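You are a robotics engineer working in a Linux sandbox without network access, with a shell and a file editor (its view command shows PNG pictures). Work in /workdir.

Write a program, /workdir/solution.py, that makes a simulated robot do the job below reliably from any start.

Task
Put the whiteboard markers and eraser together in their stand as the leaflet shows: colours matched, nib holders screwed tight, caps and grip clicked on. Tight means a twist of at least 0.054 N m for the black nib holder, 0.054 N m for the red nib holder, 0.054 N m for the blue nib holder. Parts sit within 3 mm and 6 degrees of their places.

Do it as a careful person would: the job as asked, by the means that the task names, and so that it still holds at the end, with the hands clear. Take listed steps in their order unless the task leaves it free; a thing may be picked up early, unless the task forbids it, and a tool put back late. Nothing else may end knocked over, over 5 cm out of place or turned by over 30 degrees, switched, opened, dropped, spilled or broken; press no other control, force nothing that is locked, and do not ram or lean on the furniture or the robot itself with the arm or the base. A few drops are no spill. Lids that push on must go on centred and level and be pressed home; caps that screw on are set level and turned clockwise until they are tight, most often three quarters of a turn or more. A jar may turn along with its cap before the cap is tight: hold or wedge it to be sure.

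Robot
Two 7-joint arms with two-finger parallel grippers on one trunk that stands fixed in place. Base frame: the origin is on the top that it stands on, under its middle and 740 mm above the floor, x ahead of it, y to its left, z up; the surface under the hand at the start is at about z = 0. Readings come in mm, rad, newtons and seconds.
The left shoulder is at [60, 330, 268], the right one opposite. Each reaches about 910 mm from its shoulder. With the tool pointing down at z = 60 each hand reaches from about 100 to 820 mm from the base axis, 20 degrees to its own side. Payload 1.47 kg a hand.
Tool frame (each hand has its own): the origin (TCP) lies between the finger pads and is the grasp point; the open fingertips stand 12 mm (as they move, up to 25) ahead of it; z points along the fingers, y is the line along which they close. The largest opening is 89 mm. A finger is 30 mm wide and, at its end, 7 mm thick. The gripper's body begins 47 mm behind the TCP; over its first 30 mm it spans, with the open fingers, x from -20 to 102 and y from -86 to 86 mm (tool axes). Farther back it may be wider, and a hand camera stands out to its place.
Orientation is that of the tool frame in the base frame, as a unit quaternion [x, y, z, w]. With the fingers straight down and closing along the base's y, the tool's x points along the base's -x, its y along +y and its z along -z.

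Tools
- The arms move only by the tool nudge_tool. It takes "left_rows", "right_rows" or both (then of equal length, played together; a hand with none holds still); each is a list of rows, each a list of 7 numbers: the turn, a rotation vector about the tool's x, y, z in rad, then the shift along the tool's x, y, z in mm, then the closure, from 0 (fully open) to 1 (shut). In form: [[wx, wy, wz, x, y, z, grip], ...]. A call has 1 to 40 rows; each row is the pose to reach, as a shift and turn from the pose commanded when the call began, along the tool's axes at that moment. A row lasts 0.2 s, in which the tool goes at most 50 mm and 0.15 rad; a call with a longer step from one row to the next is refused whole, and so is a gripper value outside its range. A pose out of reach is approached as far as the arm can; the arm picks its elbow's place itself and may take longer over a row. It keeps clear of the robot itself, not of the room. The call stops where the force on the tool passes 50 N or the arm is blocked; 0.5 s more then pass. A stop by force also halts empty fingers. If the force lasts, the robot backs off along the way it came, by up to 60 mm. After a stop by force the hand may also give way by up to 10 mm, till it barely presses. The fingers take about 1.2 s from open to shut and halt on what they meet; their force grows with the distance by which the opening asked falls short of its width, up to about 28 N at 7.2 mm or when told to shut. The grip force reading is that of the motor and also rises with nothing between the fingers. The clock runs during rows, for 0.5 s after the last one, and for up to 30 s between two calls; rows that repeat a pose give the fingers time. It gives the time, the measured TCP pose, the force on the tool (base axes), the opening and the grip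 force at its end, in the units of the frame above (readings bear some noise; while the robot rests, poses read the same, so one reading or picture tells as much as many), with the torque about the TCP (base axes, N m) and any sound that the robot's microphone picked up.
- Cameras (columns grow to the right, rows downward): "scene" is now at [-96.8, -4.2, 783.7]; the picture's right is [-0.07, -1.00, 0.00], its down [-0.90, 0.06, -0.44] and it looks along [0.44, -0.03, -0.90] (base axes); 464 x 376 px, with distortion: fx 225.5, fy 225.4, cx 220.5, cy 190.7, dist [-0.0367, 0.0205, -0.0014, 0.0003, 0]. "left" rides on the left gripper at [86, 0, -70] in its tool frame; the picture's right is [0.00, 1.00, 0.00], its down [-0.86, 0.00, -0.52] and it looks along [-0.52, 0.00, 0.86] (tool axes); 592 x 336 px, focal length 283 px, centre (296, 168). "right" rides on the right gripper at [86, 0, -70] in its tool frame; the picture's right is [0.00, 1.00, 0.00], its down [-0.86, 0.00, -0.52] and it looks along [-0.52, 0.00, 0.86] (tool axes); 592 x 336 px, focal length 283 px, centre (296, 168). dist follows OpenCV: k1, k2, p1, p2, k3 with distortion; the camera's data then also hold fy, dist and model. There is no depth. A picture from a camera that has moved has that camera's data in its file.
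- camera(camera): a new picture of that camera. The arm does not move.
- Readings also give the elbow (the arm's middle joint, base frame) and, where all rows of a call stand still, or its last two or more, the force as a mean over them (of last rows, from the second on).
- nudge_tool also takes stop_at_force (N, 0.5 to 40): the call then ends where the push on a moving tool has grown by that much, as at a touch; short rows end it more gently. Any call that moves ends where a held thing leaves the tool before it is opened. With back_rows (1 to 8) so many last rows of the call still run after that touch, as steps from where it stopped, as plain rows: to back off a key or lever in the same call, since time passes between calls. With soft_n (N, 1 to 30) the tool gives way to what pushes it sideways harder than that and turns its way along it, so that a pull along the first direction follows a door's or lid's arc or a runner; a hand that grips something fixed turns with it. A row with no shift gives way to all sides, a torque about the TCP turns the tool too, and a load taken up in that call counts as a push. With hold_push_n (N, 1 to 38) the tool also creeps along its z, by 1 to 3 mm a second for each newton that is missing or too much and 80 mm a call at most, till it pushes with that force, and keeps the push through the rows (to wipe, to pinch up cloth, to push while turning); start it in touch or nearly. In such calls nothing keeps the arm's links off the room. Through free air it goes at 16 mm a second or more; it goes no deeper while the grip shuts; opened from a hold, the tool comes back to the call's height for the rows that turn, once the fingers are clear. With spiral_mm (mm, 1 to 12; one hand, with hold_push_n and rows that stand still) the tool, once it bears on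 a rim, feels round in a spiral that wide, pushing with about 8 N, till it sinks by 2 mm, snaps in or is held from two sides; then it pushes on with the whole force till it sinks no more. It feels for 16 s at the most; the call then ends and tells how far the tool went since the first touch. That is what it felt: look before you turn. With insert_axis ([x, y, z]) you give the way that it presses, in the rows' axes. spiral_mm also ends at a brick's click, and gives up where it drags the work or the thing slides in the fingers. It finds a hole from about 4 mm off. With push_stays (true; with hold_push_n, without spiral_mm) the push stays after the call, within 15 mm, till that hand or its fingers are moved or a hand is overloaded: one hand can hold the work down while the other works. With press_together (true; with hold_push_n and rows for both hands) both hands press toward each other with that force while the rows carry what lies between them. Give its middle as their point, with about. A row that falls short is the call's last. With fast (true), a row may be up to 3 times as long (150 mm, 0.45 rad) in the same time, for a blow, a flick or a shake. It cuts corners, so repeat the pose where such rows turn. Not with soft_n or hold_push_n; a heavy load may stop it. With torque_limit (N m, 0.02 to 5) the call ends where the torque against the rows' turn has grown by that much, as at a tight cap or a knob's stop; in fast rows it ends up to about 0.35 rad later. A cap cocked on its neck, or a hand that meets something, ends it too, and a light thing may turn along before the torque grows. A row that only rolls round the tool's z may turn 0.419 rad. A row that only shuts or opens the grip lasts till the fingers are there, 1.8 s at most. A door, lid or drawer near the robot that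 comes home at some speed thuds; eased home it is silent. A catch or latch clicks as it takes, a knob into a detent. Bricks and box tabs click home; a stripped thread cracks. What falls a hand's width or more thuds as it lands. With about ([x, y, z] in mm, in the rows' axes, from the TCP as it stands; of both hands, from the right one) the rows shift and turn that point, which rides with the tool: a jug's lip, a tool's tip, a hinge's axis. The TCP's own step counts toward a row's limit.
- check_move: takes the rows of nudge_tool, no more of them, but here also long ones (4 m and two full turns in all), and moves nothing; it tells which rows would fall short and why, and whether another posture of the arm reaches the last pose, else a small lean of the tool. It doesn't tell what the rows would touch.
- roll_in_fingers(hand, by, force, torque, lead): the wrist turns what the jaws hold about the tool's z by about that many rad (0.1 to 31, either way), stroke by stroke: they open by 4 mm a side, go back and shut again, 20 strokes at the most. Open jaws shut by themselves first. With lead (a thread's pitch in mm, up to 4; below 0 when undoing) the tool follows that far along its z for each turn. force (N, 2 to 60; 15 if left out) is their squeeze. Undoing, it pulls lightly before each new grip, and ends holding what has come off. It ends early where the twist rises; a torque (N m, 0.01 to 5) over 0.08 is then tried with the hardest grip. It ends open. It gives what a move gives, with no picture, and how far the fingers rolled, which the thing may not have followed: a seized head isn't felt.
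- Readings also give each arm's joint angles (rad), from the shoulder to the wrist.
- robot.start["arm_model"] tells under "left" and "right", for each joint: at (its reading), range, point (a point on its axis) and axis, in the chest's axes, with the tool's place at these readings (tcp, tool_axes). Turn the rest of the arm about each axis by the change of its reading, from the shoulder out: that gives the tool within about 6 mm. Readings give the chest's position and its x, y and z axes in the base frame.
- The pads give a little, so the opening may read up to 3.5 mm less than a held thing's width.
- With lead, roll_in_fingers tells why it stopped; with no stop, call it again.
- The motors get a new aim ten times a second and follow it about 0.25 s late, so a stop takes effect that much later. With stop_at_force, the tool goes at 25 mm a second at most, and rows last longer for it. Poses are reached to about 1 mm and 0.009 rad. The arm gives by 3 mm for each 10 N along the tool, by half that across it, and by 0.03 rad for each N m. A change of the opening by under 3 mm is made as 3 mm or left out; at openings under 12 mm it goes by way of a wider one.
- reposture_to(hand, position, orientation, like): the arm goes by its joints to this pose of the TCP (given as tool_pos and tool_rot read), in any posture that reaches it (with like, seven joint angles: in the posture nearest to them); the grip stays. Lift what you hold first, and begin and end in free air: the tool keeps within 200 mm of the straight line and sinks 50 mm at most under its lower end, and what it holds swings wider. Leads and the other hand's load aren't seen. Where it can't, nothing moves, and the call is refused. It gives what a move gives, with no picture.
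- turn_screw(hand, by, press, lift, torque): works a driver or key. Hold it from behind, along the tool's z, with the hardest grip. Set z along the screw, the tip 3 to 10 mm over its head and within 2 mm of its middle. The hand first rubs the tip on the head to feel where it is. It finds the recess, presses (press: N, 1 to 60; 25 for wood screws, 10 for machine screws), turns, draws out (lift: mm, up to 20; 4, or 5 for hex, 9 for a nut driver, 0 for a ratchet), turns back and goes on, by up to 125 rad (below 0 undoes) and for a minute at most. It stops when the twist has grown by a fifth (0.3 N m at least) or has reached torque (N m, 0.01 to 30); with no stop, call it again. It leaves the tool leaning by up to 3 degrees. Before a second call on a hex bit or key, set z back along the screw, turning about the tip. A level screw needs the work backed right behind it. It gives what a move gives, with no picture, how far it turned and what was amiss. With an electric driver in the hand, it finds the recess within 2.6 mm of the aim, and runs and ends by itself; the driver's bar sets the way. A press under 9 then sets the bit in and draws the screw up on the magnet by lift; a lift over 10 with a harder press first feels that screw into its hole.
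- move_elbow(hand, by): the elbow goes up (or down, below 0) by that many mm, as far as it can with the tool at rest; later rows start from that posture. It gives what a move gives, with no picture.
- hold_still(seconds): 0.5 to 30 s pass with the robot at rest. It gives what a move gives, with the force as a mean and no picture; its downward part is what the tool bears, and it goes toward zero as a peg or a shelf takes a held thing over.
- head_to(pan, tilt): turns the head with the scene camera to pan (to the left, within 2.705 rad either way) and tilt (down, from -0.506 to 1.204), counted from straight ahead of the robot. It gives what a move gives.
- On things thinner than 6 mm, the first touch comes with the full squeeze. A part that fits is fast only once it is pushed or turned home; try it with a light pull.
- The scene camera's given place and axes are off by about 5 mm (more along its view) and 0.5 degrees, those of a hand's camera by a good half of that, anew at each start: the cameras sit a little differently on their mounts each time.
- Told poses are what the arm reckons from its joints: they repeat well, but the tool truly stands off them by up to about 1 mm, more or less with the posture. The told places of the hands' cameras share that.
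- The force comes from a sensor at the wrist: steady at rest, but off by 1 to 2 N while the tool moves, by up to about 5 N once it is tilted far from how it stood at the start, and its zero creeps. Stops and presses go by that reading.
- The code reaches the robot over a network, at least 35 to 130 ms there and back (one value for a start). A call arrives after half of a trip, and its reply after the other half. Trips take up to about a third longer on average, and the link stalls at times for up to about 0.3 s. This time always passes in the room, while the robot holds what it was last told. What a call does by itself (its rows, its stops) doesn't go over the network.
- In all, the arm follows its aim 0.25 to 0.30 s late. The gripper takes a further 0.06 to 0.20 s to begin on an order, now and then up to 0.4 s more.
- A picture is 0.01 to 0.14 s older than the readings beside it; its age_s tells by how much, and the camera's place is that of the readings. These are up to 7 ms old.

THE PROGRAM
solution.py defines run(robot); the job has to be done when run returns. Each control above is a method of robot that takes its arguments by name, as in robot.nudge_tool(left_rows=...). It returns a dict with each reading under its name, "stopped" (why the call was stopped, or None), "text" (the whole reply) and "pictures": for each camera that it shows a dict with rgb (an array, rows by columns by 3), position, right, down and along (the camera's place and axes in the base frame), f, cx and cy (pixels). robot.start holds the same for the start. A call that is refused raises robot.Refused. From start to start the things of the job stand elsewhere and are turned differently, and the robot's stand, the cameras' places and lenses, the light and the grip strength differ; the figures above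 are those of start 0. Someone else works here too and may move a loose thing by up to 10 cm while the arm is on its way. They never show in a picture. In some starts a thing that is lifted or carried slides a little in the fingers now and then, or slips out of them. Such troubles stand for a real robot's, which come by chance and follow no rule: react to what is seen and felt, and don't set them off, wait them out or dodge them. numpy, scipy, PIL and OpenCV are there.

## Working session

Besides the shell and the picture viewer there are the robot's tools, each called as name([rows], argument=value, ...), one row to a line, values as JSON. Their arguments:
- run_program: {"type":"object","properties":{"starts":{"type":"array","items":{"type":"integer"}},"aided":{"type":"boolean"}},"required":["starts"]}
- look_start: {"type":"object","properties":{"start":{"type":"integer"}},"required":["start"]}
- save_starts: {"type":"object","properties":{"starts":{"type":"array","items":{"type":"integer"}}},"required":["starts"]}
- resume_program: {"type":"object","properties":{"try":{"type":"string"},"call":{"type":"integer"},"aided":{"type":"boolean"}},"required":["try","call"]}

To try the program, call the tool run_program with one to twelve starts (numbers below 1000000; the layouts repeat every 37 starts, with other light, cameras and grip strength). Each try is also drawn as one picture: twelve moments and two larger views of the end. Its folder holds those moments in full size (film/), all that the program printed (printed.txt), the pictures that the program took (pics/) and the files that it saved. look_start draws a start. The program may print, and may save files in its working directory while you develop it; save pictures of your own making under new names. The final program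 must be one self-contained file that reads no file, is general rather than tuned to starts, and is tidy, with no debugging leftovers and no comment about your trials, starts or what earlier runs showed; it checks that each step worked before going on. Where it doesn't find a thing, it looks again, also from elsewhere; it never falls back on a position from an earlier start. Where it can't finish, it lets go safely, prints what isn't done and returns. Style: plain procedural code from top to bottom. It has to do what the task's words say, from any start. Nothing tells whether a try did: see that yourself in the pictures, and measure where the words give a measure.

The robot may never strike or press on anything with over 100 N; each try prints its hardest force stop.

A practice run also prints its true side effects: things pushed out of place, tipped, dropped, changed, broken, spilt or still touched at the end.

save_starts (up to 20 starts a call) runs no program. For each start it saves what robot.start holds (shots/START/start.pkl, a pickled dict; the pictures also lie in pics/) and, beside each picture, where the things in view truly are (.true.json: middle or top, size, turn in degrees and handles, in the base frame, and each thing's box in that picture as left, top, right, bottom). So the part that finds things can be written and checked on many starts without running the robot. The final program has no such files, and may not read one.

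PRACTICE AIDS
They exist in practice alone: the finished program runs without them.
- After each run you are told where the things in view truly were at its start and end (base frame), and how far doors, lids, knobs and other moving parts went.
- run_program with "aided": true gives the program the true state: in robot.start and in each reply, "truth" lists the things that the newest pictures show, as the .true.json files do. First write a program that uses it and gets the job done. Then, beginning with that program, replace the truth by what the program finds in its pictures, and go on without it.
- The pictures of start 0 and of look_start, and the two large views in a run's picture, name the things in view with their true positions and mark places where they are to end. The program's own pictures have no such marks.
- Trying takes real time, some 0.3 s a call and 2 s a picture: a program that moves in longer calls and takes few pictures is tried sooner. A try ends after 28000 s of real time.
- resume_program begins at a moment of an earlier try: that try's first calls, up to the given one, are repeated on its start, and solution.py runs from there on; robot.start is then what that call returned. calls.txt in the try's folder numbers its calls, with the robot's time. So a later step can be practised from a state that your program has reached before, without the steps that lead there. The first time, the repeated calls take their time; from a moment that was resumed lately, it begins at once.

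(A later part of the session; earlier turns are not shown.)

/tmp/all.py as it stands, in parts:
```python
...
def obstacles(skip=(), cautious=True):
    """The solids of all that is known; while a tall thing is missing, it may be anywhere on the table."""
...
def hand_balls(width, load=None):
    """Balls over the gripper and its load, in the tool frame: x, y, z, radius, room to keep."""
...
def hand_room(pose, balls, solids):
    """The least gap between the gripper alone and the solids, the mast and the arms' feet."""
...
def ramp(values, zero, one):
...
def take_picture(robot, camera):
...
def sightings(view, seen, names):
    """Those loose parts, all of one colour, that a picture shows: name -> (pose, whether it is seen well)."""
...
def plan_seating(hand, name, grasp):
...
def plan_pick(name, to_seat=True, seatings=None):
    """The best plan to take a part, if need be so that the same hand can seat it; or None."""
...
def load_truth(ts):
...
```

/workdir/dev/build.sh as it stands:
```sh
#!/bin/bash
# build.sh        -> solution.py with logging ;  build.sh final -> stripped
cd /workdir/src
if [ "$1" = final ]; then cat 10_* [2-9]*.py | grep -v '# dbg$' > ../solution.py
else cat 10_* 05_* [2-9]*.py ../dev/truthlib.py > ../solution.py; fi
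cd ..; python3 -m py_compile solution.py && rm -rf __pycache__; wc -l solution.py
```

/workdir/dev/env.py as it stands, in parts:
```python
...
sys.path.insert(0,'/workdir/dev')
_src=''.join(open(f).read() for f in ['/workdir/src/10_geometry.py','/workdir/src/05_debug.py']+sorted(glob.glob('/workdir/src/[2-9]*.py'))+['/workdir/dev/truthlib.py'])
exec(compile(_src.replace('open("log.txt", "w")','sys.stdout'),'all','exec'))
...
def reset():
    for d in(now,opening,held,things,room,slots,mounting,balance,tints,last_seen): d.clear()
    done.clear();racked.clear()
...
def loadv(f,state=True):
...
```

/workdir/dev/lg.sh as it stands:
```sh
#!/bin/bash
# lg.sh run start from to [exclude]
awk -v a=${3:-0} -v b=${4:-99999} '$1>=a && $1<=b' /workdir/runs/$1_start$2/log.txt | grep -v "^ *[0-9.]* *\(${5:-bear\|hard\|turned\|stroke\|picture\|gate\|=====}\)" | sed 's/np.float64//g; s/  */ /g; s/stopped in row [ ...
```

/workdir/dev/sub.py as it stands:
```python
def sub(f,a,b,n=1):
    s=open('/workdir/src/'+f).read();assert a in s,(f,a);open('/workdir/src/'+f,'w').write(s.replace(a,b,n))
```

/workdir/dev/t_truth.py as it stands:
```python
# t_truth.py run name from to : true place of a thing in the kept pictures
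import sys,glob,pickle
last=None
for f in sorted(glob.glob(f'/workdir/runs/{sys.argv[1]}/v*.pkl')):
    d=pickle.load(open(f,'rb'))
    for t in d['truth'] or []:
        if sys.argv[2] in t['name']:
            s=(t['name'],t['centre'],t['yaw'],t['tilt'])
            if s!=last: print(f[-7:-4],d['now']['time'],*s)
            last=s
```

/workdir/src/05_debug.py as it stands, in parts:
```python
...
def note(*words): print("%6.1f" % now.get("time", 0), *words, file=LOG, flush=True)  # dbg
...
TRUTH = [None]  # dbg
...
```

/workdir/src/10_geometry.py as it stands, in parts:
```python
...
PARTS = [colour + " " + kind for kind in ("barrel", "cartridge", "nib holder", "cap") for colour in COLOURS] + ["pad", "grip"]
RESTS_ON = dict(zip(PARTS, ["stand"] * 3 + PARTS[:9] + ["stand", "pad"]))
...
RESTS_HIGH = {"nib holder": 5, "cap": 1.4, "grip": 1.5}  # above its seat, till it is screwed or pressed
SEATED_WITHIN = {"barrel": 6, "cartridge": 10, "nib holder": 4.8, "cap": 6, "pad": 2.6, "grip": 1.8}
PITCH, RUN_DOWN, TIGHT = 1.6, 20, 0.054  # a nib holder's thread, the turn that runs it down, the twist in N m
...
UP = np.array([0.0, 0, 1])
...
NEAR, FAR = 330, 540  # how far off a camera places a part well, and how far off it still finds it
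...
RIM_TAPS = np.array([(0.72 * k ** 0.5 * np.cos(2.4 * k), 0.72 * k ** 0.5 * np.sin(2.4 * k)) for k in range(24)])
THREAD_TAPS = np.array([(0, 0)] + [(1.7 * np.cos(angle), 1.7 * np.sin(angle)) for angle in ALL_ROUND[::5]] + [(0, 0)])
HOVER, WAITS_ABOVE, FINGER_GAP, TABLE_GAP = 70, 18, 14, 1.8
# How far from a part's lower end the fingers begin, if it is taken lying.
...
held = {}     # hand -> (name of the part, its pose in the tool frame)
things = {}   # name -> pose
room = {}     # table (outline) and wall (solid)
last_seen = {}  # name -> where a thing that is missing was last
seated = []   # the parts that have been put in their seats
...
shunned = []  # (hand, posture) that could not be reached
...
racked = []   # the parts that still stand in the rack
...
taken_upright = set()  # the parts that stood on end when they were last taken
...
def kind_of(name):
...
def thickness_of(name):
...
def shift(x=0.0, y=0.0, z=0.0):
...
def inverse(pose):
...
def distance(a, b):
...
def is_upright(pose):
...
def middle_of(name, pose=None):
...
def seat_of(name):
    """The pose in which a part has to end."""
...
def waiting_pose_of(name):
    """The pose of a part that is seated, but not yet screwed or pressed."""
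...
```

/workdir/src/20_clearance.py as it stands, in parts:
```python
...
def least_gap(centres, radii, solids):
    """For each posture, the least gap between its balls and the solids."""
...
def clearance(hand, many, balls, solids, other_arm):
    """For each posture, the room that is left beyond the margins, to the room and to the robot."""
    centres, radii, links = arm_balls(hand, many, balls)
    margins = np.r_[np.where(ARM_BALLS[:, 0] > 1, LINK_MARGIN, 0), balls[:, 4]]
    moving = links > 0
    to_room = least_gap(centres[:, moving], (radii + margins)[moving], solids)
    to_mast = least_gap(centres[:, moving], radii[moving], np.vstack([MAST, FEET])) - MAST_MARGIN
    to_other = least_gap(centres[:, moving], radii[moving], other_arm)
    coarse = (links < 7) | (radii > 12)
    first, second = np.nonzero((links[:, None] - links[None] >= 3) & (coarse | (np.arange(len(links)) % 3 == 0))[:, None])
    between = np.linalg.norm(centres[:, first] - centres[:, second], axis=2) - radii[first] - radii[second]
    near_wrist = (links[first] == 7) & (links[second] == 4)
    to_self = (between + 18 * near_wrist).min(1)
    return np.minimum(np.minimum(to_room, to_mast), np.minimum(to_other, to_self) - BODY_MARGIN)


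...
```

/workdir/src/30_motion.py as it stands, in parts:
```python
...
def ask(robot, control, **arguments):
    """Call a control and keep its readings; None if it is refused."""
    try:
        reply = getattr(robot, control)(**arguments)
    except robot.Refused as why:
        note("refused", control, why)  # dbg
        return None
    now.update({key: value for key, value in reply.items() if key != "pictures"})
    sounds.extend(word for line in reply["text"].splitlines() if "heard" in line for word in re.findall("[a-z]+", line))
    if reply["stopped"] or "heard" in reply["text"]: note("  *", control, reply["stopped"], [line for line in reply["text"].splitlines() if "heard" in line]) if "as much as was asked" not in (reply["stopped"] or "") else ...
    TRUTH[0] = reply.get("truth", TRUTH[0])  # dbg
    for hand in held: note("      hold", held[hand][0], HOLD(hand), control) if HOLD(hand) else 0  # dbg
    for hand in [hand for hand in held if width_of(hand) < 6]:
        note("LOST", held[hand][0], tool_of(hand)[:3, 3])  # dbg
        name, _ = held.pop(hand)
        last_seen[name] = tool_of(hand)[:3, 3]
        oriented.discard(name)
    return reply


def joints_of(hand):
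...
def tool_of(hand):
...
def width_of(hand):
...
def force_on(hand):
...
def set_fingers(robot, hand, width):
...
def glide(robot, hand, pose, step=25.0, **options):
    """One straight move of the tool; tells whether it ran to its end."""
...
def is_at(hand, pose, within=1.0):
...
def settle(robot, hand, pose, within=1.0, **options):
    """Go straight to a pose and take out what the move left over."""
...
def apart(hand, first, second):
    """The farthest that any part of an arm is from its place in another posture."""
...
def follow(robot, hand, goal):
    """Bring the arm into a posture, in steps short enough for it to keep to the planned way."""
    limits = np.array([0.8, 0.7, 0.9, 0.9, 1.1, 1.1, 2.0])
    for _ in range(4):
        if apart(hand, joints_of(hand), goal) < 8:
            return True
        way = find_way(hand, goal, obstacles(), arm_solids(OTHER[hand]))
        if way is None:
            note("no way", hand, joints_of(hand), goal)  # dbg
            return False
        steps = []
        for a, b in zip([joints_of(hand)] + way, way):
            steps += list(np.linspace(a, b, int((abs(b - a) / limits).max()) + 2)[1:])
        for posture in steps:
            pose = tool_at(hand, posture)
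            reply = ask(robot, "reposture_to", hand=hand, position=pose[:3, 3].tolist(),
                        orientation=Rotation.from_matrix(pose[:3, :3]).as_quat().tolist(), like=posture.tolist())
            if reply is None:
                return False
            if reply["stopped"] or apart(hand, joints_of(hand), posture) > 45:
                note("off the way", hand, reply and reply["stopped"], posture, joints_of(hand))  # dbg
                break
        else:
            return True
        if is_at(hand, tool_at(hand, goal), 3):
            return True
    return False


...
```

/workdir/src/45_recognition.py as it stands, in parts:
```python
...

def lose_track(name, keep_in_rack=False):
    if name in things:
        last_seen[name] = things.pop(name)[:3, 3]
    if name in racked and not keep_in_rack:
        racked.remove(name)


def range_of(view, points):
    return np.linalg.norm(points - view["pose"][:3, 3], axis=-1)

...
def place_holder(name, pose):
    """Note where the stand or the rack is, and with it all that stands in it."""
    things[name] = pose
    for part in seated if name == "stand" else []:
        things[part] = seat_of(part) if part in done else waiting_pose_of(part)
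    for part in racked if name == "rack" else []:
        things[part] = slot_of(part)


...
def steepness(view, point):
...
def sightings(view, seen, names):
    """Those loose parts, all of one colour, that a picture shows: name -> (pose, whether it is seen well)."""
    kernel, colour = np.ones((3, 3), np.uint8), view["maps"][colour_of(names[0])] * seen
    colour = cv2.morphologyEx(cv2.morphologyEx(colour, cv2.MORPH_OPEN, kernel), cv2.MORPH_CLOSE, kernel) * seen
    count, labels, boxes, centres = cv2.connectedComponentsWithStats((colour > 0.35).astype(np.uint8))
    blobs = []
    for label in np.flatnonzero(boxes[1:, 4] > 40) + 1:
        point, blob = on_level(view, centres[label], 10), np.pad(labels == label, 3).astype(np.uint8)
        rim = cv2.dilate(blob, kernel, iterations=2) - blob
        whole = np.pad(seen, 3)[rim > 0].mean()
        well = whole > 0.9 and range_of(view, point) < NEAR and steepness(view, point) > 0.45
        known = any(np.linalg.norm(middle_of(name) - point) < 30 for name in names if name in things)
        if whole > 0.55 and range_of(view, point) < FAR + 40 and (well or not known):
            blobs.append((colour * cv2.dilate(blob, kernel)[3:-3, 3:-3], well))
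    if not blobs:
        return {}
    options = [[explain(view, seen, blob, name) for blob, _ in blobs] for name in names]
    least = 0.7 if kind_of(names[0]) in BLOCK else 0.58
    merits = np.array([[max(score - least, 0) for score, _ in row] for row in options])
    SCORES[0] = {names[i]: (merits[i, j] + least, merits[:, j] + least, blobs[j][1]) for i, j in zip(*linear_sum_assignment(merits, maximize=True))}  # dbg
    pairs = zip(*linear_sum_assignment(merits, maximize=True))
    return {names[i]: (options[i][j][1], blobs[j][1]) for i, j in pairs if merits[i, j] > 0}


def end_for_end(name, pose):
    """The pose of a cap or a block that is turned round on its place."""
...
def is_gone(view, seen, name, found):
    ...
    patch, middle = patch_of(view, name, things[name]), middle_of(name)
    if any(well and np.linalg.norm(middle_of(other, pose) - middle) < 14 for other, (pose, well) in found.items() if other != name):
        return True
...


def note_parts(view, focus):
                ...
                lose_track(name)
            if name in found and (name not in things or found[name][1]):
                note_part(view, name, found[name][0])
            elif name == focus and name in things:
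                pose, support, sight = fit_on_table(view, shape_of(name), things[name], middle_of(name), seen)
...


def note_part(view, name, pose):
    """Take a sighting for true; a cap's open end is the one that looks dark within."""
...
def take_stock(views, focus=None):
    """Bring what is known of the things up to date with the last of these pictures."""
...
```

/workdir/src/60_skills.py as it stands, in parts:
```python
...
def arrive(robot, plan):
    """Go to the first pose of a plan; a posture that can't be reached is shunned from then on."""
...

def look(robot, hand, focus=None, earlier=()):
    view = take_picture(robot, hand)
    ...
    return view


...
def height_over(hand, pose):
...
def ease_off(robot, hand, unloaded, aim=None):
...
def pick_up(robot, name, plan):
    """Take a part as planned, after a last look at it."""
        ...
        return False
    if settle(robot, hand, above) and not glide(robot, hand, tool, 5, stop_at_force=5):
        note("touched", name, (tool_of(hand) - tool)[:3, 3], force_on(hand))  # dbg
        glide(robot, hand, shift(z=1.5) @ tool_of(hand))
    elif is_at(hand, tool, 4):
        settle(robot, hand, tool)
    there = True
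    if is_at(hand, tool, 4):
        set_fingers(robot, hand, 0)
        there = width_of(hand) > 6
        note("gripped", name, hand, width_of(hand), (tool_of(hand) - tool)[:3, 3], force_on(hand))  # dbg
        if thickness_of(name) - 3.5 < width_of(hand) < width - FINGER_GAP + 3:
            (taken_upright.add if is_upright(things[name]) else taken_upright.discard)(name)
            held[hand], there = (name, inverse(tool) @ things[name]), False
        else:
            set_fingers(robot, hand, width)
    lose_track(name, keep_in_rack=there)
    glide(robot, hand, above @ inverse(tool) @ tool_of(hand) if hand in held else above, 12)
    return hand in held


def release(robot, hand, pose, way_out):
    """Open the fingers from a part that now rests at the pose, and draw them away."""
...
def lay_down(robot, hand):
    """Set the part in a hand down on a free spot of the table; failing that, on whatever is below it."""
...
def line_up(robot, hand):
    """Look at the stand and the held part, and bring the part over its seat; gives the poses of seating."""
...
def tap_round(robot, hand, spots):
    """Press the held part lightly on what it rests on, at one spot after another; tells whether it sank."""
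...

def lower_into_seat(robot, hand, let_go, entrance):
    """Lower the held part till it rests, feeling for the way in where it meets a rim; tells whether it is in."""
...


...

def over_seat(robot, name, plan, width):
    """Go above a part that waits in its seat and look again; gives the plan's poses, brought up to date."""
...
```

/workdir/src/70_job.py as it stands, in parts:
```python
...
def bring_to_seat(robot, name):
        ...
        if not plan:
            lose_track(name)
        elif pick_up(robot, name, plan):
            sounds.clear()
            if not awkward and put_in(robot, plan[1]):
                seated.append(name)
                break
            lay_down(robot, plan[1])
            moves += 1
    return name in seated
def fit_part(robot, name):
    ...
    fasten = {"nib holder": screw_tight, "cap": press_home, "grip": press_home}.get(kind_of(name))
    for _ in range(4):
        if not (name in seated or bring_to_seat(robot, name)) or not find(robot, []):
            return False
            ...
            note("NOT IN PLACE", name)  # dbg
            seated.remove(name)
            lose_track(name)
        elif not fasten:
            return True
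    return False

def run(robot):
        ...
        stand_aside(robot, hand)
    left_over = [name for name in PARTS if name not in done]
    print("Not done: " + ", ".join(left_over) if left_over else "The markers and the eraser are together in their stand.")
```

```bash
cd /workdir && W=110 dev/lg.sh 026 16 965 1120 'bear\|follow\|picture' | awk '!/hold/ || (n++%6==0)'; W=110 dev/lg.sh 026 13 2735 2800 'bear\|follow\|picture\|tap'; python3 dev/t_truth.py 026_start16 grip | tail -4;  X='bear\|hard\|turned\|stroke\|picture\|gate\|follow\|noted\|tap\|shown\|hold\|shade\|tracked\|=====\|gripped\|press\|\*\|plan'; W=110 dev/lg.sh 026 16 0 965 "$X"
```

```text
 965.1 down pad True [ 0.28 -1.02 1.83] [-0.1 -0.9 1.1] 44.1
 967.9 shown pad 1.00
 967.9 ===== grip
 967.9 plan grip right (0.45, (0.43), (0.28))
 973.8 noted grip ['[ 0.9 -2. 0. ]'] r 172 
 980.9 gripped grip right 44.1 [-0.15 -0.61 0.33] [0.2 0. 0.7]
 987.2 hold grip [ 0.08 -0.31 3.64] 6 w 44.1 reposture_to
 995.1 hold grip [0.86 0.01 4.4 ] 5 w 44.1 
 996.5 gate grip [-0.03 -0.04 0.53]
 997.5 down grip True [0.27 0.66 6.83] [-0.7 -0.1 0.5] 44.1
 998.5 tap -1.2 [140.4 27.2] [-0.5 -2.9 7.5]
1000.1 tap -1.2 [140.3 27.8] [-0.5 -4.8 7.8]
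1001.6 tap -0.9 [140.8 26.3] [ 0.2 -1.1 5.7]
1003.2 hold grip [ 0.7 -0. 3.15] 3 w 44.1 
1003.2 tap 0.6 [142.2 29.4] [ 0.7 -2.8 10.9]
1004.8 tap -1.7 [138.9 26.9] [ 0.6 -0.9 3.9]
1006.7 down grip True [-0.63 0.26 5.23] [-0.1 0. 1. ] 44.1
1007.7 tap -0.9 [139.4 27. ] [ 0.7 -2.2 8.2]
1009.2 tap -1.2 [139.1 27.4] [ 0. -3.1 8.2]
1010.8 tap -1.1 [139.7 25.9] [-0.2 -1.9 8. ]
1012.4 hold grip [ 0.32 -0.34 3.69] 2 w 44.1 
1012.4 tap -1.2 [140.1 27.9] [ 0. -4.7 9. ]
1014.0 tap -1.5 [138.3 26.6] [ 0.8 -1.9 7.1]
1015.5 tap -1.4 [140.9 26.4] [ 0.5 -1.1 5.3]
1017.1 tap -1.8 [138.8 28.2] [-0.3 -3. 6.3]
1019.0 down grip True [-2.33 1.06 4.03] [-0.3 0.2 1.4] 44.1
1019.9 tap -0.6 [139. 27.7] [-1.4 -3.2 9.4]
1021.5 hold grip [0.77 0.29 3.03] 3 w 44.1 
1021.5 tap -0.6 [137.9 28.2] [-1.2 -1.4 7.6]
1023.1 tap -0.6 [138.7 26.8] [ 0.3 -1.4 7.9]
1024.7 tap -0.4 [139.3 28.2] [-2. -4.7 10.1]
1026.2 tap -0.7 [137.8 27.6] [-0.2 -2.6 9.1]
1027.8 tap -0.6 [140. 26.8] [-0.8 -1.9 8.4]
1029.4 tap -0.7 [138.2 28.7] [-0.8 -4.2 9.7]
1031.0 tap -0.6 [138.4 25.8] [ 0. -1.3 8.9]
1032.5 tap -0.8 [140. 27.7] [-2.8 -4. 9.2]
1034.1 tap -0.7 [137.2 28.3] [-0.4 -2.2 9.1]
1035.7 tap -0.4 [139.7 25.6] [ 0. -2.7 9. ]
1037.2 tap -0.7 [138.9 28.7] [-1.6 -5.7 9.3]
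1038.8 tap -0.6 [137. 26.8] [0.6 0.5 6.3]
1040.4 tap -0.7 [141.4 26.3] [-1. -4.2 9.1]
1042.0 tap -0.7 [137.8 29.8] [-0.1 -1.4 7.8]
1043.5 tap -0.8 [139.1 25.1] [ 0.3 -1.4 8.7]
1045.1 tap -0.8 [139.6 28.7] [-3.5 -3.5 9. ]
1046.7 tap -0.8 [136.2 28.3] [0.6 1. 6. ]
1048.2 tap -0.8 [141.1 24.7] [-0.3 -1.7 6.4]
1049.8 tap 0.5 [139.1 31.9] [ 0.5 -2.9 11.1]
1051.4 tap 0.6 [137.7 26.4] [ 0.2 -2.9 10.6]
1053.0 tap -0.0 [142.7 29.2] [ 0.5 -3.4 10.9]
1054.5 tap -0.8 [136.1 30.5] [0.8 0.3 6.5]
1072.0 laid grip [380. -10. 0.]
1072.0 plan grip right (0.45, (0.19), (0.32))
1073.2 noted grip ['[ 0.7 -0.7 0. ]'] r 173 
1079.7 gripped grip right 44.1 [-0.61 0.19 -0.47] [0.3 0.1 0.4]
1086.3 gate grip [0.74 0.2 0.13]
1087.8 down grip True [ 0.44 -0.3 1.93] [-0.1 0.2 0.5] 44.1
1088.8 tap -2.4 [144. 23.1] [ 0.3 -1.1 2.7]
1090.6 down grip True [ 0.74 0.4 -0.57] [-0.3 -0.6 1.5] 44.1
1096.2 shown grip 1.00
1102.9 press grip [0.1 0.34 0.8 ] [-0.4 0.2 0.8]
1106.8 *  None ['heard: snap']
2748.0 *  (right hand): the held thing left the tool []
2748.0 hold grip [-2.32 -7.57 50.09] -0 w 21.1 
2751.8 hold grip [-2.29 -7.13 15.3 ] -0 w 0.0 
2751.8 LOST grip [320. -9.7 44. ]
2753.0 find 1 grip spot [325. 25. 10.] doubt 1741
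2756.8 noted grip ['[-0.7 -1.2 0. ]'] r 271 
2756.8 plan grip right (0.0, (0.3), (0.46))
2761.5 noted grip ['[-0.3 -1.5 0. ]'] r 179 
2769.1 gripped grip right 43.9 [0.79 0.97 0.43] [ 1.5 -0.4 -0.1]
2777.3 gate grip [ 0.04 -0.07 0.33]
2778.4 down grip True [0.54 0.63 7.63] [-0.8 1. 1.5] 43.9
052 995.1 eraser grip [131.0, 34.0, 73.0] 133.0 5
053 1073.2 eraser grip [381.0, -10.0, 10.0] 93.0 0
054 1085.0 eraser grip [131.0, 36.0, 78.0] 134.0 0
055 1096.2 eraser grip [131.0, 37.0, 56.0] 134.0 0
 0.0 calibrate left 0.95 [0.67 0.43 4.93]
 0.0 calibrate right 0.95 [-2.82 2.21 -0.86]
 0.0 leaflet 0.77
 0.0 find 2 stand spot [325. 0. 10.] doubt 1718
 10.8 search stand 0.97 [192. -28.] [array([0.99, 1. , 1. ])]
 10.8 search rack 0.44 [ 364. -268.] []
 10.8 find 1 rack spot [200. -25. 10.] doubt 1470
   (+3)
 14.0 search rack 0.68 [408. 168.] [array([0.75, 1. , 0.82])]
 14.0 find 8 black nib holder spot [325. 0. 10.] doubt 1657
 16.9 find 6 black nib holder spot [225. 250. 10.] doubt 1450
   (+1)
 30.9 find 4 black nib holder spot [550. 100. 10.] doubt 1114
   (+5)
 94.2 down barrel True [-0.03 0.07 -0. ] [0.3 0.2 0.3] 20.5
 118.4 down barrel True [ 0.39 -0.17 24.3 ] [ 0.2 -2.1 0.1] 20.9
 125.3 down barrel True [-0.01 0.03 0.4 ] [0.3 0.2 0.5] 20.9
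 149.5 down barrel True [ 1. -0.17 27.2 ] [-0.2 -0.1 0.2] 20.9
 155.1 down barrel True [ 0.1 0.03 -0.2 ] [-0.3 0.2 0.5] 20.9
 187.0 down cartridge False [-0.59 0.08 -0.24] [0. 0.2 0.1] 12.2
 219.2 down cartridge False [ 0.48 -0.79 0.06] [-0.1 0.2 0.2] 12.2
 251.2 down cartridge False [0.24 0.22 0.06] [-0.1 -0.1 0.2] 12.2
 288.3 down nib holder True [-0.13 0.3 1.48] [0.4 0.1 1.4] 20.9
 402.9 screwed black nib holder True [('barrel', 51.0, [8.0, 94.0], 0), ('holder', 162.0, [88.0, 132.0], 0)]
 438.6 down nib holder True [0.3 0.15 2.98] [-0.6 -0.1 1.4] 20.9
 552.4 screwed red nib holder True [('barrel', 92.0, [8.0, 94.0], 0), ('holder', -14.0, [88.0, 132.0], 0)]
 584.5 down nib holder True [ 0.22 -0.95 -1.07] [-0.3 0. 1.3] 20.9
 590.5 down nib holder True [ 0.52 1.25 -2.87] [-0.2 0.4 0.7] 20.9
 705.6 screwed blue nib holder True [('barrel', 53.0, [8.0, 94.0], 0), ('holder', -134.0, [88.0, 132.0], 0)]
 739.6 down cap True [-0.1 0.41 2.89] [0.1 0.2 1.9] 20.9
 804.7 down cap True [0.7 0.28 1.79] [0.4 0.7 1.1] 20.5
 881.1 down cap True [-0.37 -0.11 1.39] [0.2 0.2 0.9] 20.5
 947.7 down pad True [0.08 0.38 9.23] [ 0. -0.7 0.6] 44.1
 949.8 down pad True [ 0.48 -0.32 4.73] [ 0.3 0.1 -0.1] 44.1
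 957.5 down pad True [ 0.38 -0.72 3.53] [-0.1 -0.7 1. ] 44.1
```

```bash
cd /workdir && grep -h "heard\|\* " runs/026_start13/log.txt | cut -c1-110 | tail -8; W=110 dev/lg.sh 026 16 925 966 'bear\|follow\|picture' | head -24;  W=100 dev/lg.sh 026 13 1262 1346 'bear\|follow\|picture' | awk '!/hold/ || (n++%8==0)' | head -36
```

```text
 894.1   * nudge_tool None ['heard: snap']
1003.0   * nudge_tool None ['heard: snap']
1117.0   * nudge_tool None ['heard: snap']
2748.0   * nudge_tool stopped in row 3 (right hand): the held thing left the tool; the commanded pose is now t
 928.4 noted pad ['[ 1.5 -1. -2. ]'] r 176 
 935.9 gripped pad right 44.1 [0.18 0.31 0.23] [0.5 0.1 0.4]
 946.7 gate pad [-0.02 -0.02 -0.67]
 947.7 down pad True [0.08 0.38 9.23] [ 0. -0.7 0.6] 44.1
 948.7 tap -2.8 [143.1 22.7] [ 0.6 -0.2 0. ]
 949.8 down pad True [ 0.48 -0.32 4.73] [ 0.3 0.1 -0.1] 44.1
 950.8 tap -0.7 [143.4 22.5] [-0.3 -6.8 9.9]
 952.3 tap -1.2 [143.5 22.6] [ 2.3 -6.9 8.9]
 953.9 tap -1.5 [143.5 22.4] [ 0.5 -1.9 5.8]
 955.5 tap -1.6 [143.5 22.7] [-0.9 -7.3 8.7]
 957.5 down pad True [ 0.38 -0.72 3.53] [-0.1 -0.7 1. ] 44.1
 958.4 tap -1.3 [143.8 22.1] [ 0.6 -2.3 6.8]
 960.0 tap -1.6 [143.7 22.3] [-1. -4.7 8. ]
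 961.6 tap -1.5 [143.9 21.3] [ 0.1 -2.1 5.6]
 963.1 tap -1.7 [143.8 22.3] [-3.2 -5.5 6.9]
 965.1 down pad True [ 0.28 -1.02 1.83] [-0.1 -0.9 1.1] 44.1
1262.8 hold grip [0.31 0.25 5.13] 0 w 43.9 
1262.8 tap 0.2 [ 312.6 -170.3] [-1.8 -0.5 9.1]
1271.1 hold grip [0.77 0.59 5.73] 1 w 43.9 
1271.1 gate grip [-0.05 -0.19 0.73]
1272.2 down grip True [0.05 0.01 8.13] [-0.8 0.5 -2.2] 43.9
1273.2 tap -0.1 [ 313.2 -163.1] [-0.9 0. 7.3]
1274.8 tap -0.4 [ 313. -162.4] [-1.4 -1. 8.5]
1276.5 tap -0.2 [ 313.3 -163.9] [-1. -1.2 7.5]
1278.1 tap -0.4 [ 314.2 -162.1] [-1.2 -0.4 6.4]
1279.7 tap -0.4 [ 311.3 -163. ] [-0.9 -0.7 7. ]
1281.3 tap -0.4 [ 314.3 -163.8] [-1.3 -0.6 6.7]
1283.0 hold grip [-0.1 0.22 5.33] -0 w 43.9 
1283.0 tap -0.3 [ 312.8 -160.9] [-0.6 -0.6 6.8]
1284.6 tap -0.3 [ 311.9 -164.5] [-0.9 -0.6 7.3]
1286.2 tap -0.4 [ 315.4 -162. ] [-0.8 -0.4 6.8]
1287.8 tap -0.5 [ 311.1 -161.8] [-0.5 -0.5 7. ]
1289.5 tap -2.9 [ 313.9 -165.9] [ 1.1 -0.2 1.5]
1290.4 down grip True [ 1.15 -2.19 5.23] [-0.5 0.4 -1.7] 43.9
1291.5 tap -0.4 [ 314. -165.6] [ 0. -3.5 7.8]
1293.1 tap -0.4 [ 313.5 -165.6] [ 0. -5.2 7.7]
1294.7 hold grip [ 0.01 -0.2 5.33] -0 w 43.9 
1294.7 tap -0.4 [ 314.3 -166. ] [-2.1 -0.8 7.2]
1296.3 tap -0.4 [ 314.2 -165.4] [-1.9 -6.6 9.3]
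1298.0 tap -0.4 [ 312.9 -165.6] [ 0.7 -4.7 7.3]
1299.6 tap 2.1 [ 316.4 -165.1] [-2. -0.8 12.5]
1301.2 tap -0.5 [ 313.6 -165.2] [ 0.2 -9.3 9.7]
1303.0 tap -0.4 [ 313.3 -166.5] [-0.3 -0.5 7. ]
1304.6 tap -0.3 [ 314.4 -165.1] [-4.4 -4. 8.8]
1306.2 tap -0.6 [ 312.6 -165.5] [-0.2 -5.5 8.4]
1307.9 hold grip [-0.04 0.61 5.33] -0 w 43.9 
1307.9 tap -0.4 [ 314.5 -167.1] [-2.3 -2. 7.8]
1309.5 tap -0.4 [ 314.2 -164.9] [-2.2 -6.7 8.9]
1311.1 tap -0.5 [ 312.5 -165.8] [ 0.7 -0.1 6.3]
1312.8 tap -0.2 [ 315. -166.3] [-6.3 -1.2 8.7]
1314.4 tap -0.4 [ 313.4 -164.9] [ 0.2 -8.7 8. ]
1316.0 tap 1.5 [ 314.8 -166.7] [-2.5 1.6 10.8]
```

```bash
cd /workdir && python3 - <<'EOF'
exec(open('/workdir/dev/sub.py').read())
# ---- constants
sub('10_geometry.py','''SEATED_WITHIN = {"barrel": 6, "cartridge": 10, "nib holder": 4.8, "cap": 6, "pad": 2.6, "grip": 1.8}''',
'''SEATED_WITHIN = {"barrel": 14, "cartridge": 30, "nib holder": 4, "cap": 8, "pad": 2.6, "grip": 1.4}''')
sub('10_geometry.py','''HOVER, WAITS_ABOVE''','''TAP_SPREAD = {"barrel": 1, "cartridge": 1.25, "nib holder": 2.4, "cap": 2.4, "pad": 1, "grip": 1}
FELT_ASIDE = {"nib holder": 9, "pad": 5, "grip": 5}  # so far off its seat, a part surely lands on the rim
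HOVER, WAITS_ABOVE''')
sub('10_geometry.py','''last_seen = {}  #''','''trust = {}    # name -> how good the sighting of a loose part was, from 0 to 1
last_seen = {}  #''')
# ---- clearance
sub('20_clearance.py','''least_gap(centres[:, moving], radii[moving], other_arm)''','''least_gap(centres[:, moving], (radii + 5 * (radii < 15))[moving], other_arm)''')
# ---- motion
sub('30_motion.py','''if width_of(hand) < 6]:''','''if width_of(hand) < 6 or "left the tool" in (reply["stopped"] or "")]:''')
sub('30_motion.py','''    for _ in range(4):
        if apart(hand, joints_of(hand), goal) < 8:''','''    for stride in (1, 0.6, 0.4, 0.3):
        if apart(hand, joints_of(hand), goal) < 8:''')
sub('30_motion.py','''int((abs(b - a) / limits).max()) + 2)''','''int((abs(b - a) / limits).max() / stride) + 2)''')
sub('30_motion.py','''            if reply is None:
                return False
            if reply["stopped"] or apart''','''            if not reply or reply["stopped"] or apart''')
# ---- recognition: graded trust
sub('45_recognition.py','''def lose_track(name, keep_in_rack=False):
    if name in things:
        last_seen[name] = things.pop(name)[:3, 3]
    if name in racked and not keep_in_rack:
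        racked.remove(name)
''','''def lose_track(name, keep_in_rack=False):
    trust.pop(name, None)
    if name in things:
        last_seen[name] = things.pop(name)[:3, 3]
    if name in seated:
        seated.remove(name)
    if name in racked and not keep_in_rack:
        racked.remove(name)
''')
sub('45_recognition.py','name -> (pose, whether it is seen well)','name -> (pose, how well it is seen)')
sub('45_recognition.py','''        well = whole > 0.9 and range_of(view, point) < NEAR and steepness(view, point) > 0.45
        known = any(np.linalg.norm(middle_of(name) - point) < 30 for name in names if name in things)
        if whole > 0.55 and range_of(view, point) < FAR + 40 and (well or not known):
            blobs.append((colour * cv2.dilate(blob, kernel)[3:-3, 3:-3], well))
''','''        worth = ramp(whole, 0.5, 0.9) * min(NEAR / range_of(view, point), 1) * ramp(steepness(view, point), 0.1, 0.45)
        better_known = any(np.linalg.norm(middle_of(name) - point) < 30 and trust.get(name, 0) > worth
                           for name in names if name in things)
        if whole > 0.55 and range_of(view, point) < FAR + 40 and not better_known:
            blobs.append((colour * cv2.dilate(blob, kernel)[3:-3, 3:-3], worth))
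''')
sub('45_recognition.py','''    if any(well and np.linalg.norm(middle_of(other, pose) - middle) < 14 for other, (pose, well) in found.items() if other != name):''',
'''    if any(worth >= trust.get(name, 0) and np.linalg.norm(middle_of(other, pose) - middle) < 14
           for other, (pose, worth) in found.items() if other != name):''')
sub('45_recognition.py','''            if name in found and (name not in things or found[name][1]):
                note_part(view, name, found[name][0])
''','''            if name in found and found[name][1] >= trust.get(name, 0):
                pose, trust[name] = found[name]
                note_part(view, name, pose)
''')
# ---- skills
sub('60_skills.py','''    if settle(robot, hand, above) and not glide(robot, hand, tool, 5, stop_at_force=5):
        note("touched", name, (tool_of(hand) - tool)[:3, 3], force_on(hand))  # dbg
        glide(robot, hand, shift(z=1.5) @ tool_of(hand))
    elif is_at(hand, tool, 4):
        settle(robot, hand, tool)
    there = True
    if is_at(hand, tool, 4):
        set_fingers(robot, hand, 0)
        there = width_of(hand) > 6
        note("gripped", name, hand, width_of(hand), (tool_of(hand) - tool)[:3, 3], force_on(hand))  # dbg
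        if thickness_of(name) - 3.5 < width_of(hand) < width - FINGER_GAP + 3:
            (taken_upright.add if is_upright(things[name]) else taken_upright.discard)(name)
            held[hand], there = (name, inverse(tool) @ things[name]), False
        else:
            set_fingers(robot, hand, width)
    lose_track(name, keep_in_rack=there)
    glide(robot, hand, above @ inverse(tool) @ tool_of(hand) if hand in held else above, 12)
    return hand in held
''','''    if settle(robot, hand, above) and not glide(robot, hand, tool, 5, stop_at_force=5):
        note("touched", name, (tool_of(hand) - tool)[:3, 3], force_on(hand))  # dbg
        glide(robot, hand, shift(z=1.5) @ tool_of(hand))
    elif is_at(hand, tool, 4):
        settle(robot, hand, tool)
    if not is_at(hand, tool, 4):
        note("SHORT", name, (tool_of(hand) - tool)[:3, 3])  # dbg
        shunned.append((hand, plan[2][0]))
        glide(robot, hand, above, 12)
        return False
    set_fingers(robot, hand, 0)
    note("gripped", name, hand, width_of(hand), (tool_of(hand) - tool)[:3, 3], force_on(hand))  # dbg
    if thickness_of(name) - 3.5 < width_of(hand) < width - FINGER_GAP + 3:
        (taken_upright.add if is_upright(things[name]) else taken_upright.discard)(name)
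        held[hand], above = (name, inverse(tool) @ things[name]), above @ inverse(tool) @ tool_of(hand)
    else:
        set_fingers(robot, hand, width)
    lose_track(name)
    glide(robot, hand, above, 12)
    return hand in held
''')
sub('60_skills.py','''    things[name] = pose
    set_fingers''','''    things[name], trust[name] = pose, 1
    set_fingers''')
src=open('/workdir/src/60_skills.py').read()
old=src[src.index('def lower_into_seat('):src.index('def over_seat(')]
sub('60_skills.py',old,'''def feel_slide(robot, hand, above, aside):
    """Touch the held part on the rim of its seat; gives how much lower it hangs in the fingers than was thought."""
    start = above @ shift(y=aside)
    settle(robot, hand, start, stop_at_force=5)
    touched = not glide(robot, hand, shift(z=-WAITS_ABOVE - 7) @ start, 2.5, stop_at_force=3.5)
    slide = height_over(hand, start) + WAITS_ABOVE
    note("felt", touched, "%.1f" % slide, force_on(hand))  # dbg
    glide(robot, hand, start)
    return slide if touched else 0


def lower_into_seat(robot, hand, let_go, entrance):
    """Lower the held part till it rests, feeling for the way in where it meets a rim; tells whether it is in."""
    kind, unloaded = kind_of(held[hand][0]), force_on(hand)
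    hangs = kind == "cartridge"
    for _ in range(6):
        lowest = shift(z=-height_over(hand, let_go) - (0 if hangs else 5)) @ tool_of(hand)
        rests = not glide(robot, hand, lowest, 2.5, stop_at_force=3.5) or (force_on(hand) - unloaded)[2] > 1.5
        height = height_over(hand, let_go)
        deep = height < SEATED_WITHIN[kind] or "snap" in sounds
        note("down", kind, rests, (tool_of(hand) - let_go)[:3, 3], force_on(hand) - unloaded, width_of(hand))  # dbg
        if hand not in held or not rests or height > entrance + 12 or (deep and kind != "nib holder"):
            break
        spread = TAP_SPREAD[kind] * (1 if height > entrance - 8 else 0.5)
        sank = tap_round(robot, hand, THREAD_TAPS if deep else RIM_TAPS * spread)
        ease_off(robot, hand, unloaded)
        if not sank:
            break
    ease_off(robot, hand, unloaded)
    return hand in held and deep and (rests or hangs)


def put_in(robot, hand):
    """Bring the held part into its seat and let it go there."""
    name, grasp = held[hand]
    kind = kind_of(name)
    plan = arrive_by(robot, lambda: hand in held and plan_seating(hand, name, grasp))
    if not plan or not settle(robot, hand, plan[3][1], stop_at_force=5):
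        return False
    for attempt, offset in enumerate((0, 4.5, -4.5)):
        poses = line_up(robot, hand)
        if not poses:
            break
        high, above, let_go = (shift(*offset * np.cross(pose[:3, 1], UP)) @ pose for pose in poses)
        entrance = (above - let_go)[2, 3] - WAITS_ABOVE
        if kind in FELT_ASIDE:
            let_go = shift(z=feel_slide(robot, hand, above, FELT_ASIDE[kind])) @ let_go
        if settle(robot, hand, above, stop_at_force=5) and hand in held and lower_into_seat(robot, hand, let_go, entrance):
            release(robot, hand, waiting_pose_of(name), high)
            return True
        upside_down = kind == "cap" and attempt and height_over(hand, let_go) > 20
        settle(robot, hand, shift(z=-height_over(hand, above)) @ tool_of(hand))
        if hand in held and upside_down:
            held[hand] = name, end_for_end(name, grasp)
            taken_upright.discard(name)
            break
    glide(robot, hand, shift(z=-height_over(hand, plan[3][0])) @ tool_of(hand))
    return False


''')
sub('60_skills.py','''def look(robot, hand, focus''','''def arrive_by(robot, planner):
    """Plan and go, anew where the way proves shut; gives the plan that got there, or None."""
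    for _ in range(3):
        plan = planner()
        if not plan or arrive(robot, plan):
            return plan
    return None


def look(robot, hand, focus''')
sub('70_job.py','''    for _ in range(4):
        if not (name in seated or''','''    for attempt in range(5):
        if not (name in seated or''')
sub('70_job.py','''            seated.remove(name)
            lose_track(name)
        elif not fasten:
            return True
''','''            lose_track(name)
        elif not fasten:
            return True
        elif attempt % 2 and fasten is press_home:
            plan = plan_pick(name, to_seat=False)
            if plan and pick_up(robot, name, plan):
                lay_down(robot, plan[1])
''')
sub('70_job.py','''    left_over = [name''','''    take_picture(robot, "scene"); note("FINAL", FINAL())  # dbg
    left_over = [name''')
open('/workdir/src/05_debug.py','a').write('''def FINAL():  # dbg
    T = load_truth(TRUTH[0] or []); things.update({k: T[k] for k in T if k == "stand"})  # dbg
    return " ".join("%s %.1f/%.1f" % (n, np.linalg.norm((T[n] - seat_of(n))[:2, 3]), (T[n] - seat_of(n))[2, 3]) for n in T if n in PARTS and distance(T[n], seat_of(n)) > 2.2), len(T)  # dbg
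''')
EOF
sed -i 's/for d in(now,opening,held,things,room,slots,mounting,balance,tints,last_seen)/for d in(now,opening,held,things,room,slots,mounting,balance,tints,last_seen,trust)/' dev/env.py
cat > dev/t_replay.py <<'EOF'
# t_replay.py run from to : feed kept pictures through take_stock, starting from the state at 'from'
import sys
exec(open('/workdir/dev/env.py').read())
run=sys.argv[1];a,b=int(sys.argv[2]),int(sys.argv[3]);views=[]
for i in range(a,b+1):
    v,d=loadv(f'/workdir/runs/{run}/v{i:03d}.pkl',state=i==a);TRUTH[0]=d['truth']
    if i==a: seated[:]=d['seated']
    views.append(v);print('--',i);take_stock(views[-5:])
    if all(n in things for n in PARTS): print('all found');break
EOF
python3 dev/t_replay.py 026_start3 1 14 | grep -v "follow\|search" | cut -c1-80
```

```text
-- 1
-- 2
-- 3
-- 4
-- 5
-- 6
-- 7
  51.9    noted blue nib holder ['[162.7 -74.6   0.1]'] r 579 
  51.9    noted black cap ['[-4.  -0.7 -0.5]'] r 512 
-- 8
  56.7    noted pad ['[-4.1  2.7 -2. ]'] r 401 
  56.7    noted grip ['[-2.   2.9 -0. ]'] r 431 
  56.7 gone blue nib holder [407.68 -22.22  14.79]
  56.7    noted blue nib holder ['[-1.6  1.6  0.1]'] r 438 
  56.7    noted blue cap ['[-2.4  1.7 -0.5]'] r 385 
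  56.7    noted red cap ['[-2.6  2.  -0.5]'] r 390 
  56.7    noted black nib holder ['[-2.1  3.9  0.1]'] r 426 
  56.7    noted black cap ['[-1.6  2.7 -0.5]'] r 494 
-- 9
  59.8    noted blue nib holder ['[-1.5  2.1  0.1]'] r 334 
  59.8    noted red nib holder ['[-0.6  3.3  0.1]'] r 419 
  59.8    noted black cap ['[-1.5  2.9 -0.5]'] r 366 
all found
```

```bash
cd /workdir && python3 - <<'EOF'
exec(open('/workdir/dev/sub.py').read())
sub('10_geometry.py','''FELT_ASIDE = {"nib holder": 9, "pad": 5, "grip": 5}  # so far off its seat, a part surely lands on the rim''',
'''# So far off its seat, across and along the line of the fingers, a part surely lands on the rim.
ON_RIM = {"nib holder": (10, 0), "pad": (0, 5), "grip": (0, 5)}''')
sub('60_skills.py','''def feel_slide(robot, hand, above, aside):
    """Touch the held part on the rim of its seat; gives how much lower it hangs in the fingers than was thought."""
    start = above @ shift(y=aside)
    settle(robot, hand, start, stop_at_force=5)
    touched = not glide(robot, hand, shift(z=-WAITS_ABOVE - 7) @ start, 2.5, stop_at_force=3.5)
''','''def level_shift(tool, across, along):
    return shift(*(across * np.cross(tool[:3, 1], UP) + along * tool[:3, 1]))


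def feel_slide(robot, hand, above, name):
    """Touch the held part on the rim of its seat; gives how much lower it hangs in the fingers than was thought."""
    balls, solids = hand_balls(width_of(hand)), obstacles([RESTS_ON[name]])
    starts = [level_shift(above, *side * np.array(ON_RIM[kind_of(name)])) @ above for side in (1, -1)]
    start = max(starts, key=lambda pose: hand_room(shift(z=-WAITS_ABOVE) @ pose, balls, solids))
    settle(robot, hand, start, stop_at_force=5)
    touched = not glide(robot, hand, shift(z=-WAITS_ABOVE - 5.5) @ start, 2.5, stop_at_force=3.5)
''')
sub('60_skills.py','(shift(*offset * np.cross(pose[:3, 1], UP)) @ pose for pose in poses)','(level_shift(pose, offset, 0) @ pose for pose in poses)')
sub('60_skills.py','''        if kind in FELT_ASIDE:
            let_go = shift(z=feel_slide(robot, hand, above, FELT_ASIDE[kind])) @ let_go''','''        if kind in ON_RIM:
            let_go = shift(z=feel_slide(robot, hand, above, name)) @ let_go''')
EOF
dev/build.sh
cat > dev/sum.sh <<'EOF'
#!/bin/bash
# sum.sh run : only the unusual lines of every start of a run
for d in /workdir/runs/$1_start*; do echo "--- $(basename $d) pics $(ls $d/v*.pkl | wc -l) taps $(grep -c ' tap ' $d/log.txt) finds $(grep -c ' find ' $d/log.txt)"
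grep -E "calibrate.* 0\.[0-6]|LOST|SHORT|NOT IN|LAST|moved|touched|returned| lost |gone|refused|not arr|off the way|no way|laid|FINAL|screwed.*False|None \(|\* .*stopped" $d/log.txt | sed 's/np.float64//g; s/  */ /g; s/stopped in row [0-9]* //; s/; the commanded pose is now the measured one//; s/nudge_tool//' | cut -c1-${W:-100} | head -${N:-14}
grep -E " (felt|down|press) " $d/log.txt | sed -E 's/\[ */[/g; s/  */ /g; s/nib holder/nib/; s/(black|red|blue) //' | awk '{ if($2=="felt") printf "f%s%s ", $4, ($3=="True"?"":"!"); else if($2=="down") {gsub(/\]/,"",$7); printf "%s%.0f ", substr($3,1,3), $7} else {gsub(/\]/,"",$6); printf "P%.0f ", $6} } END {print ""}' | cut -c1-400
done
EOF
chmod +x dev/sum.sh; dev/sum.sh 025
```

```text
1958 solution.py
--- 025_start0 pics 56 taps 66 finds 3
 673.7 gone red cap [ 300.57 -259.88 10.5 ]
 963.0 lost stand
bar-0 bar-0 bar-0 car0 car70 car-0 car-1 nib3 nib1 nib1 nib0 nib-0 cap-0 P1 cap-1 P1 cap-2 P3 pad7 pad6 pad1 gri1 P1 
--- 025_start2 pics 58 taps 31 finds 9
 0.0 calibrate left 0.94 [-0.9 0.35 2.77]
 841.9 plan blue cap None (0.6, (0.96), (0.77))
 876.8 laid blue cap [ 387.86 -206.19 10.5 ]
bar-0 bar-0 bar0 car-1 car70 car0 car70 car-0 nib3 nib-2 nib2 nib0 cap-3 P1 cap17 cap0 P1 cap-1 P1 pad0 gri2 P2 
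```

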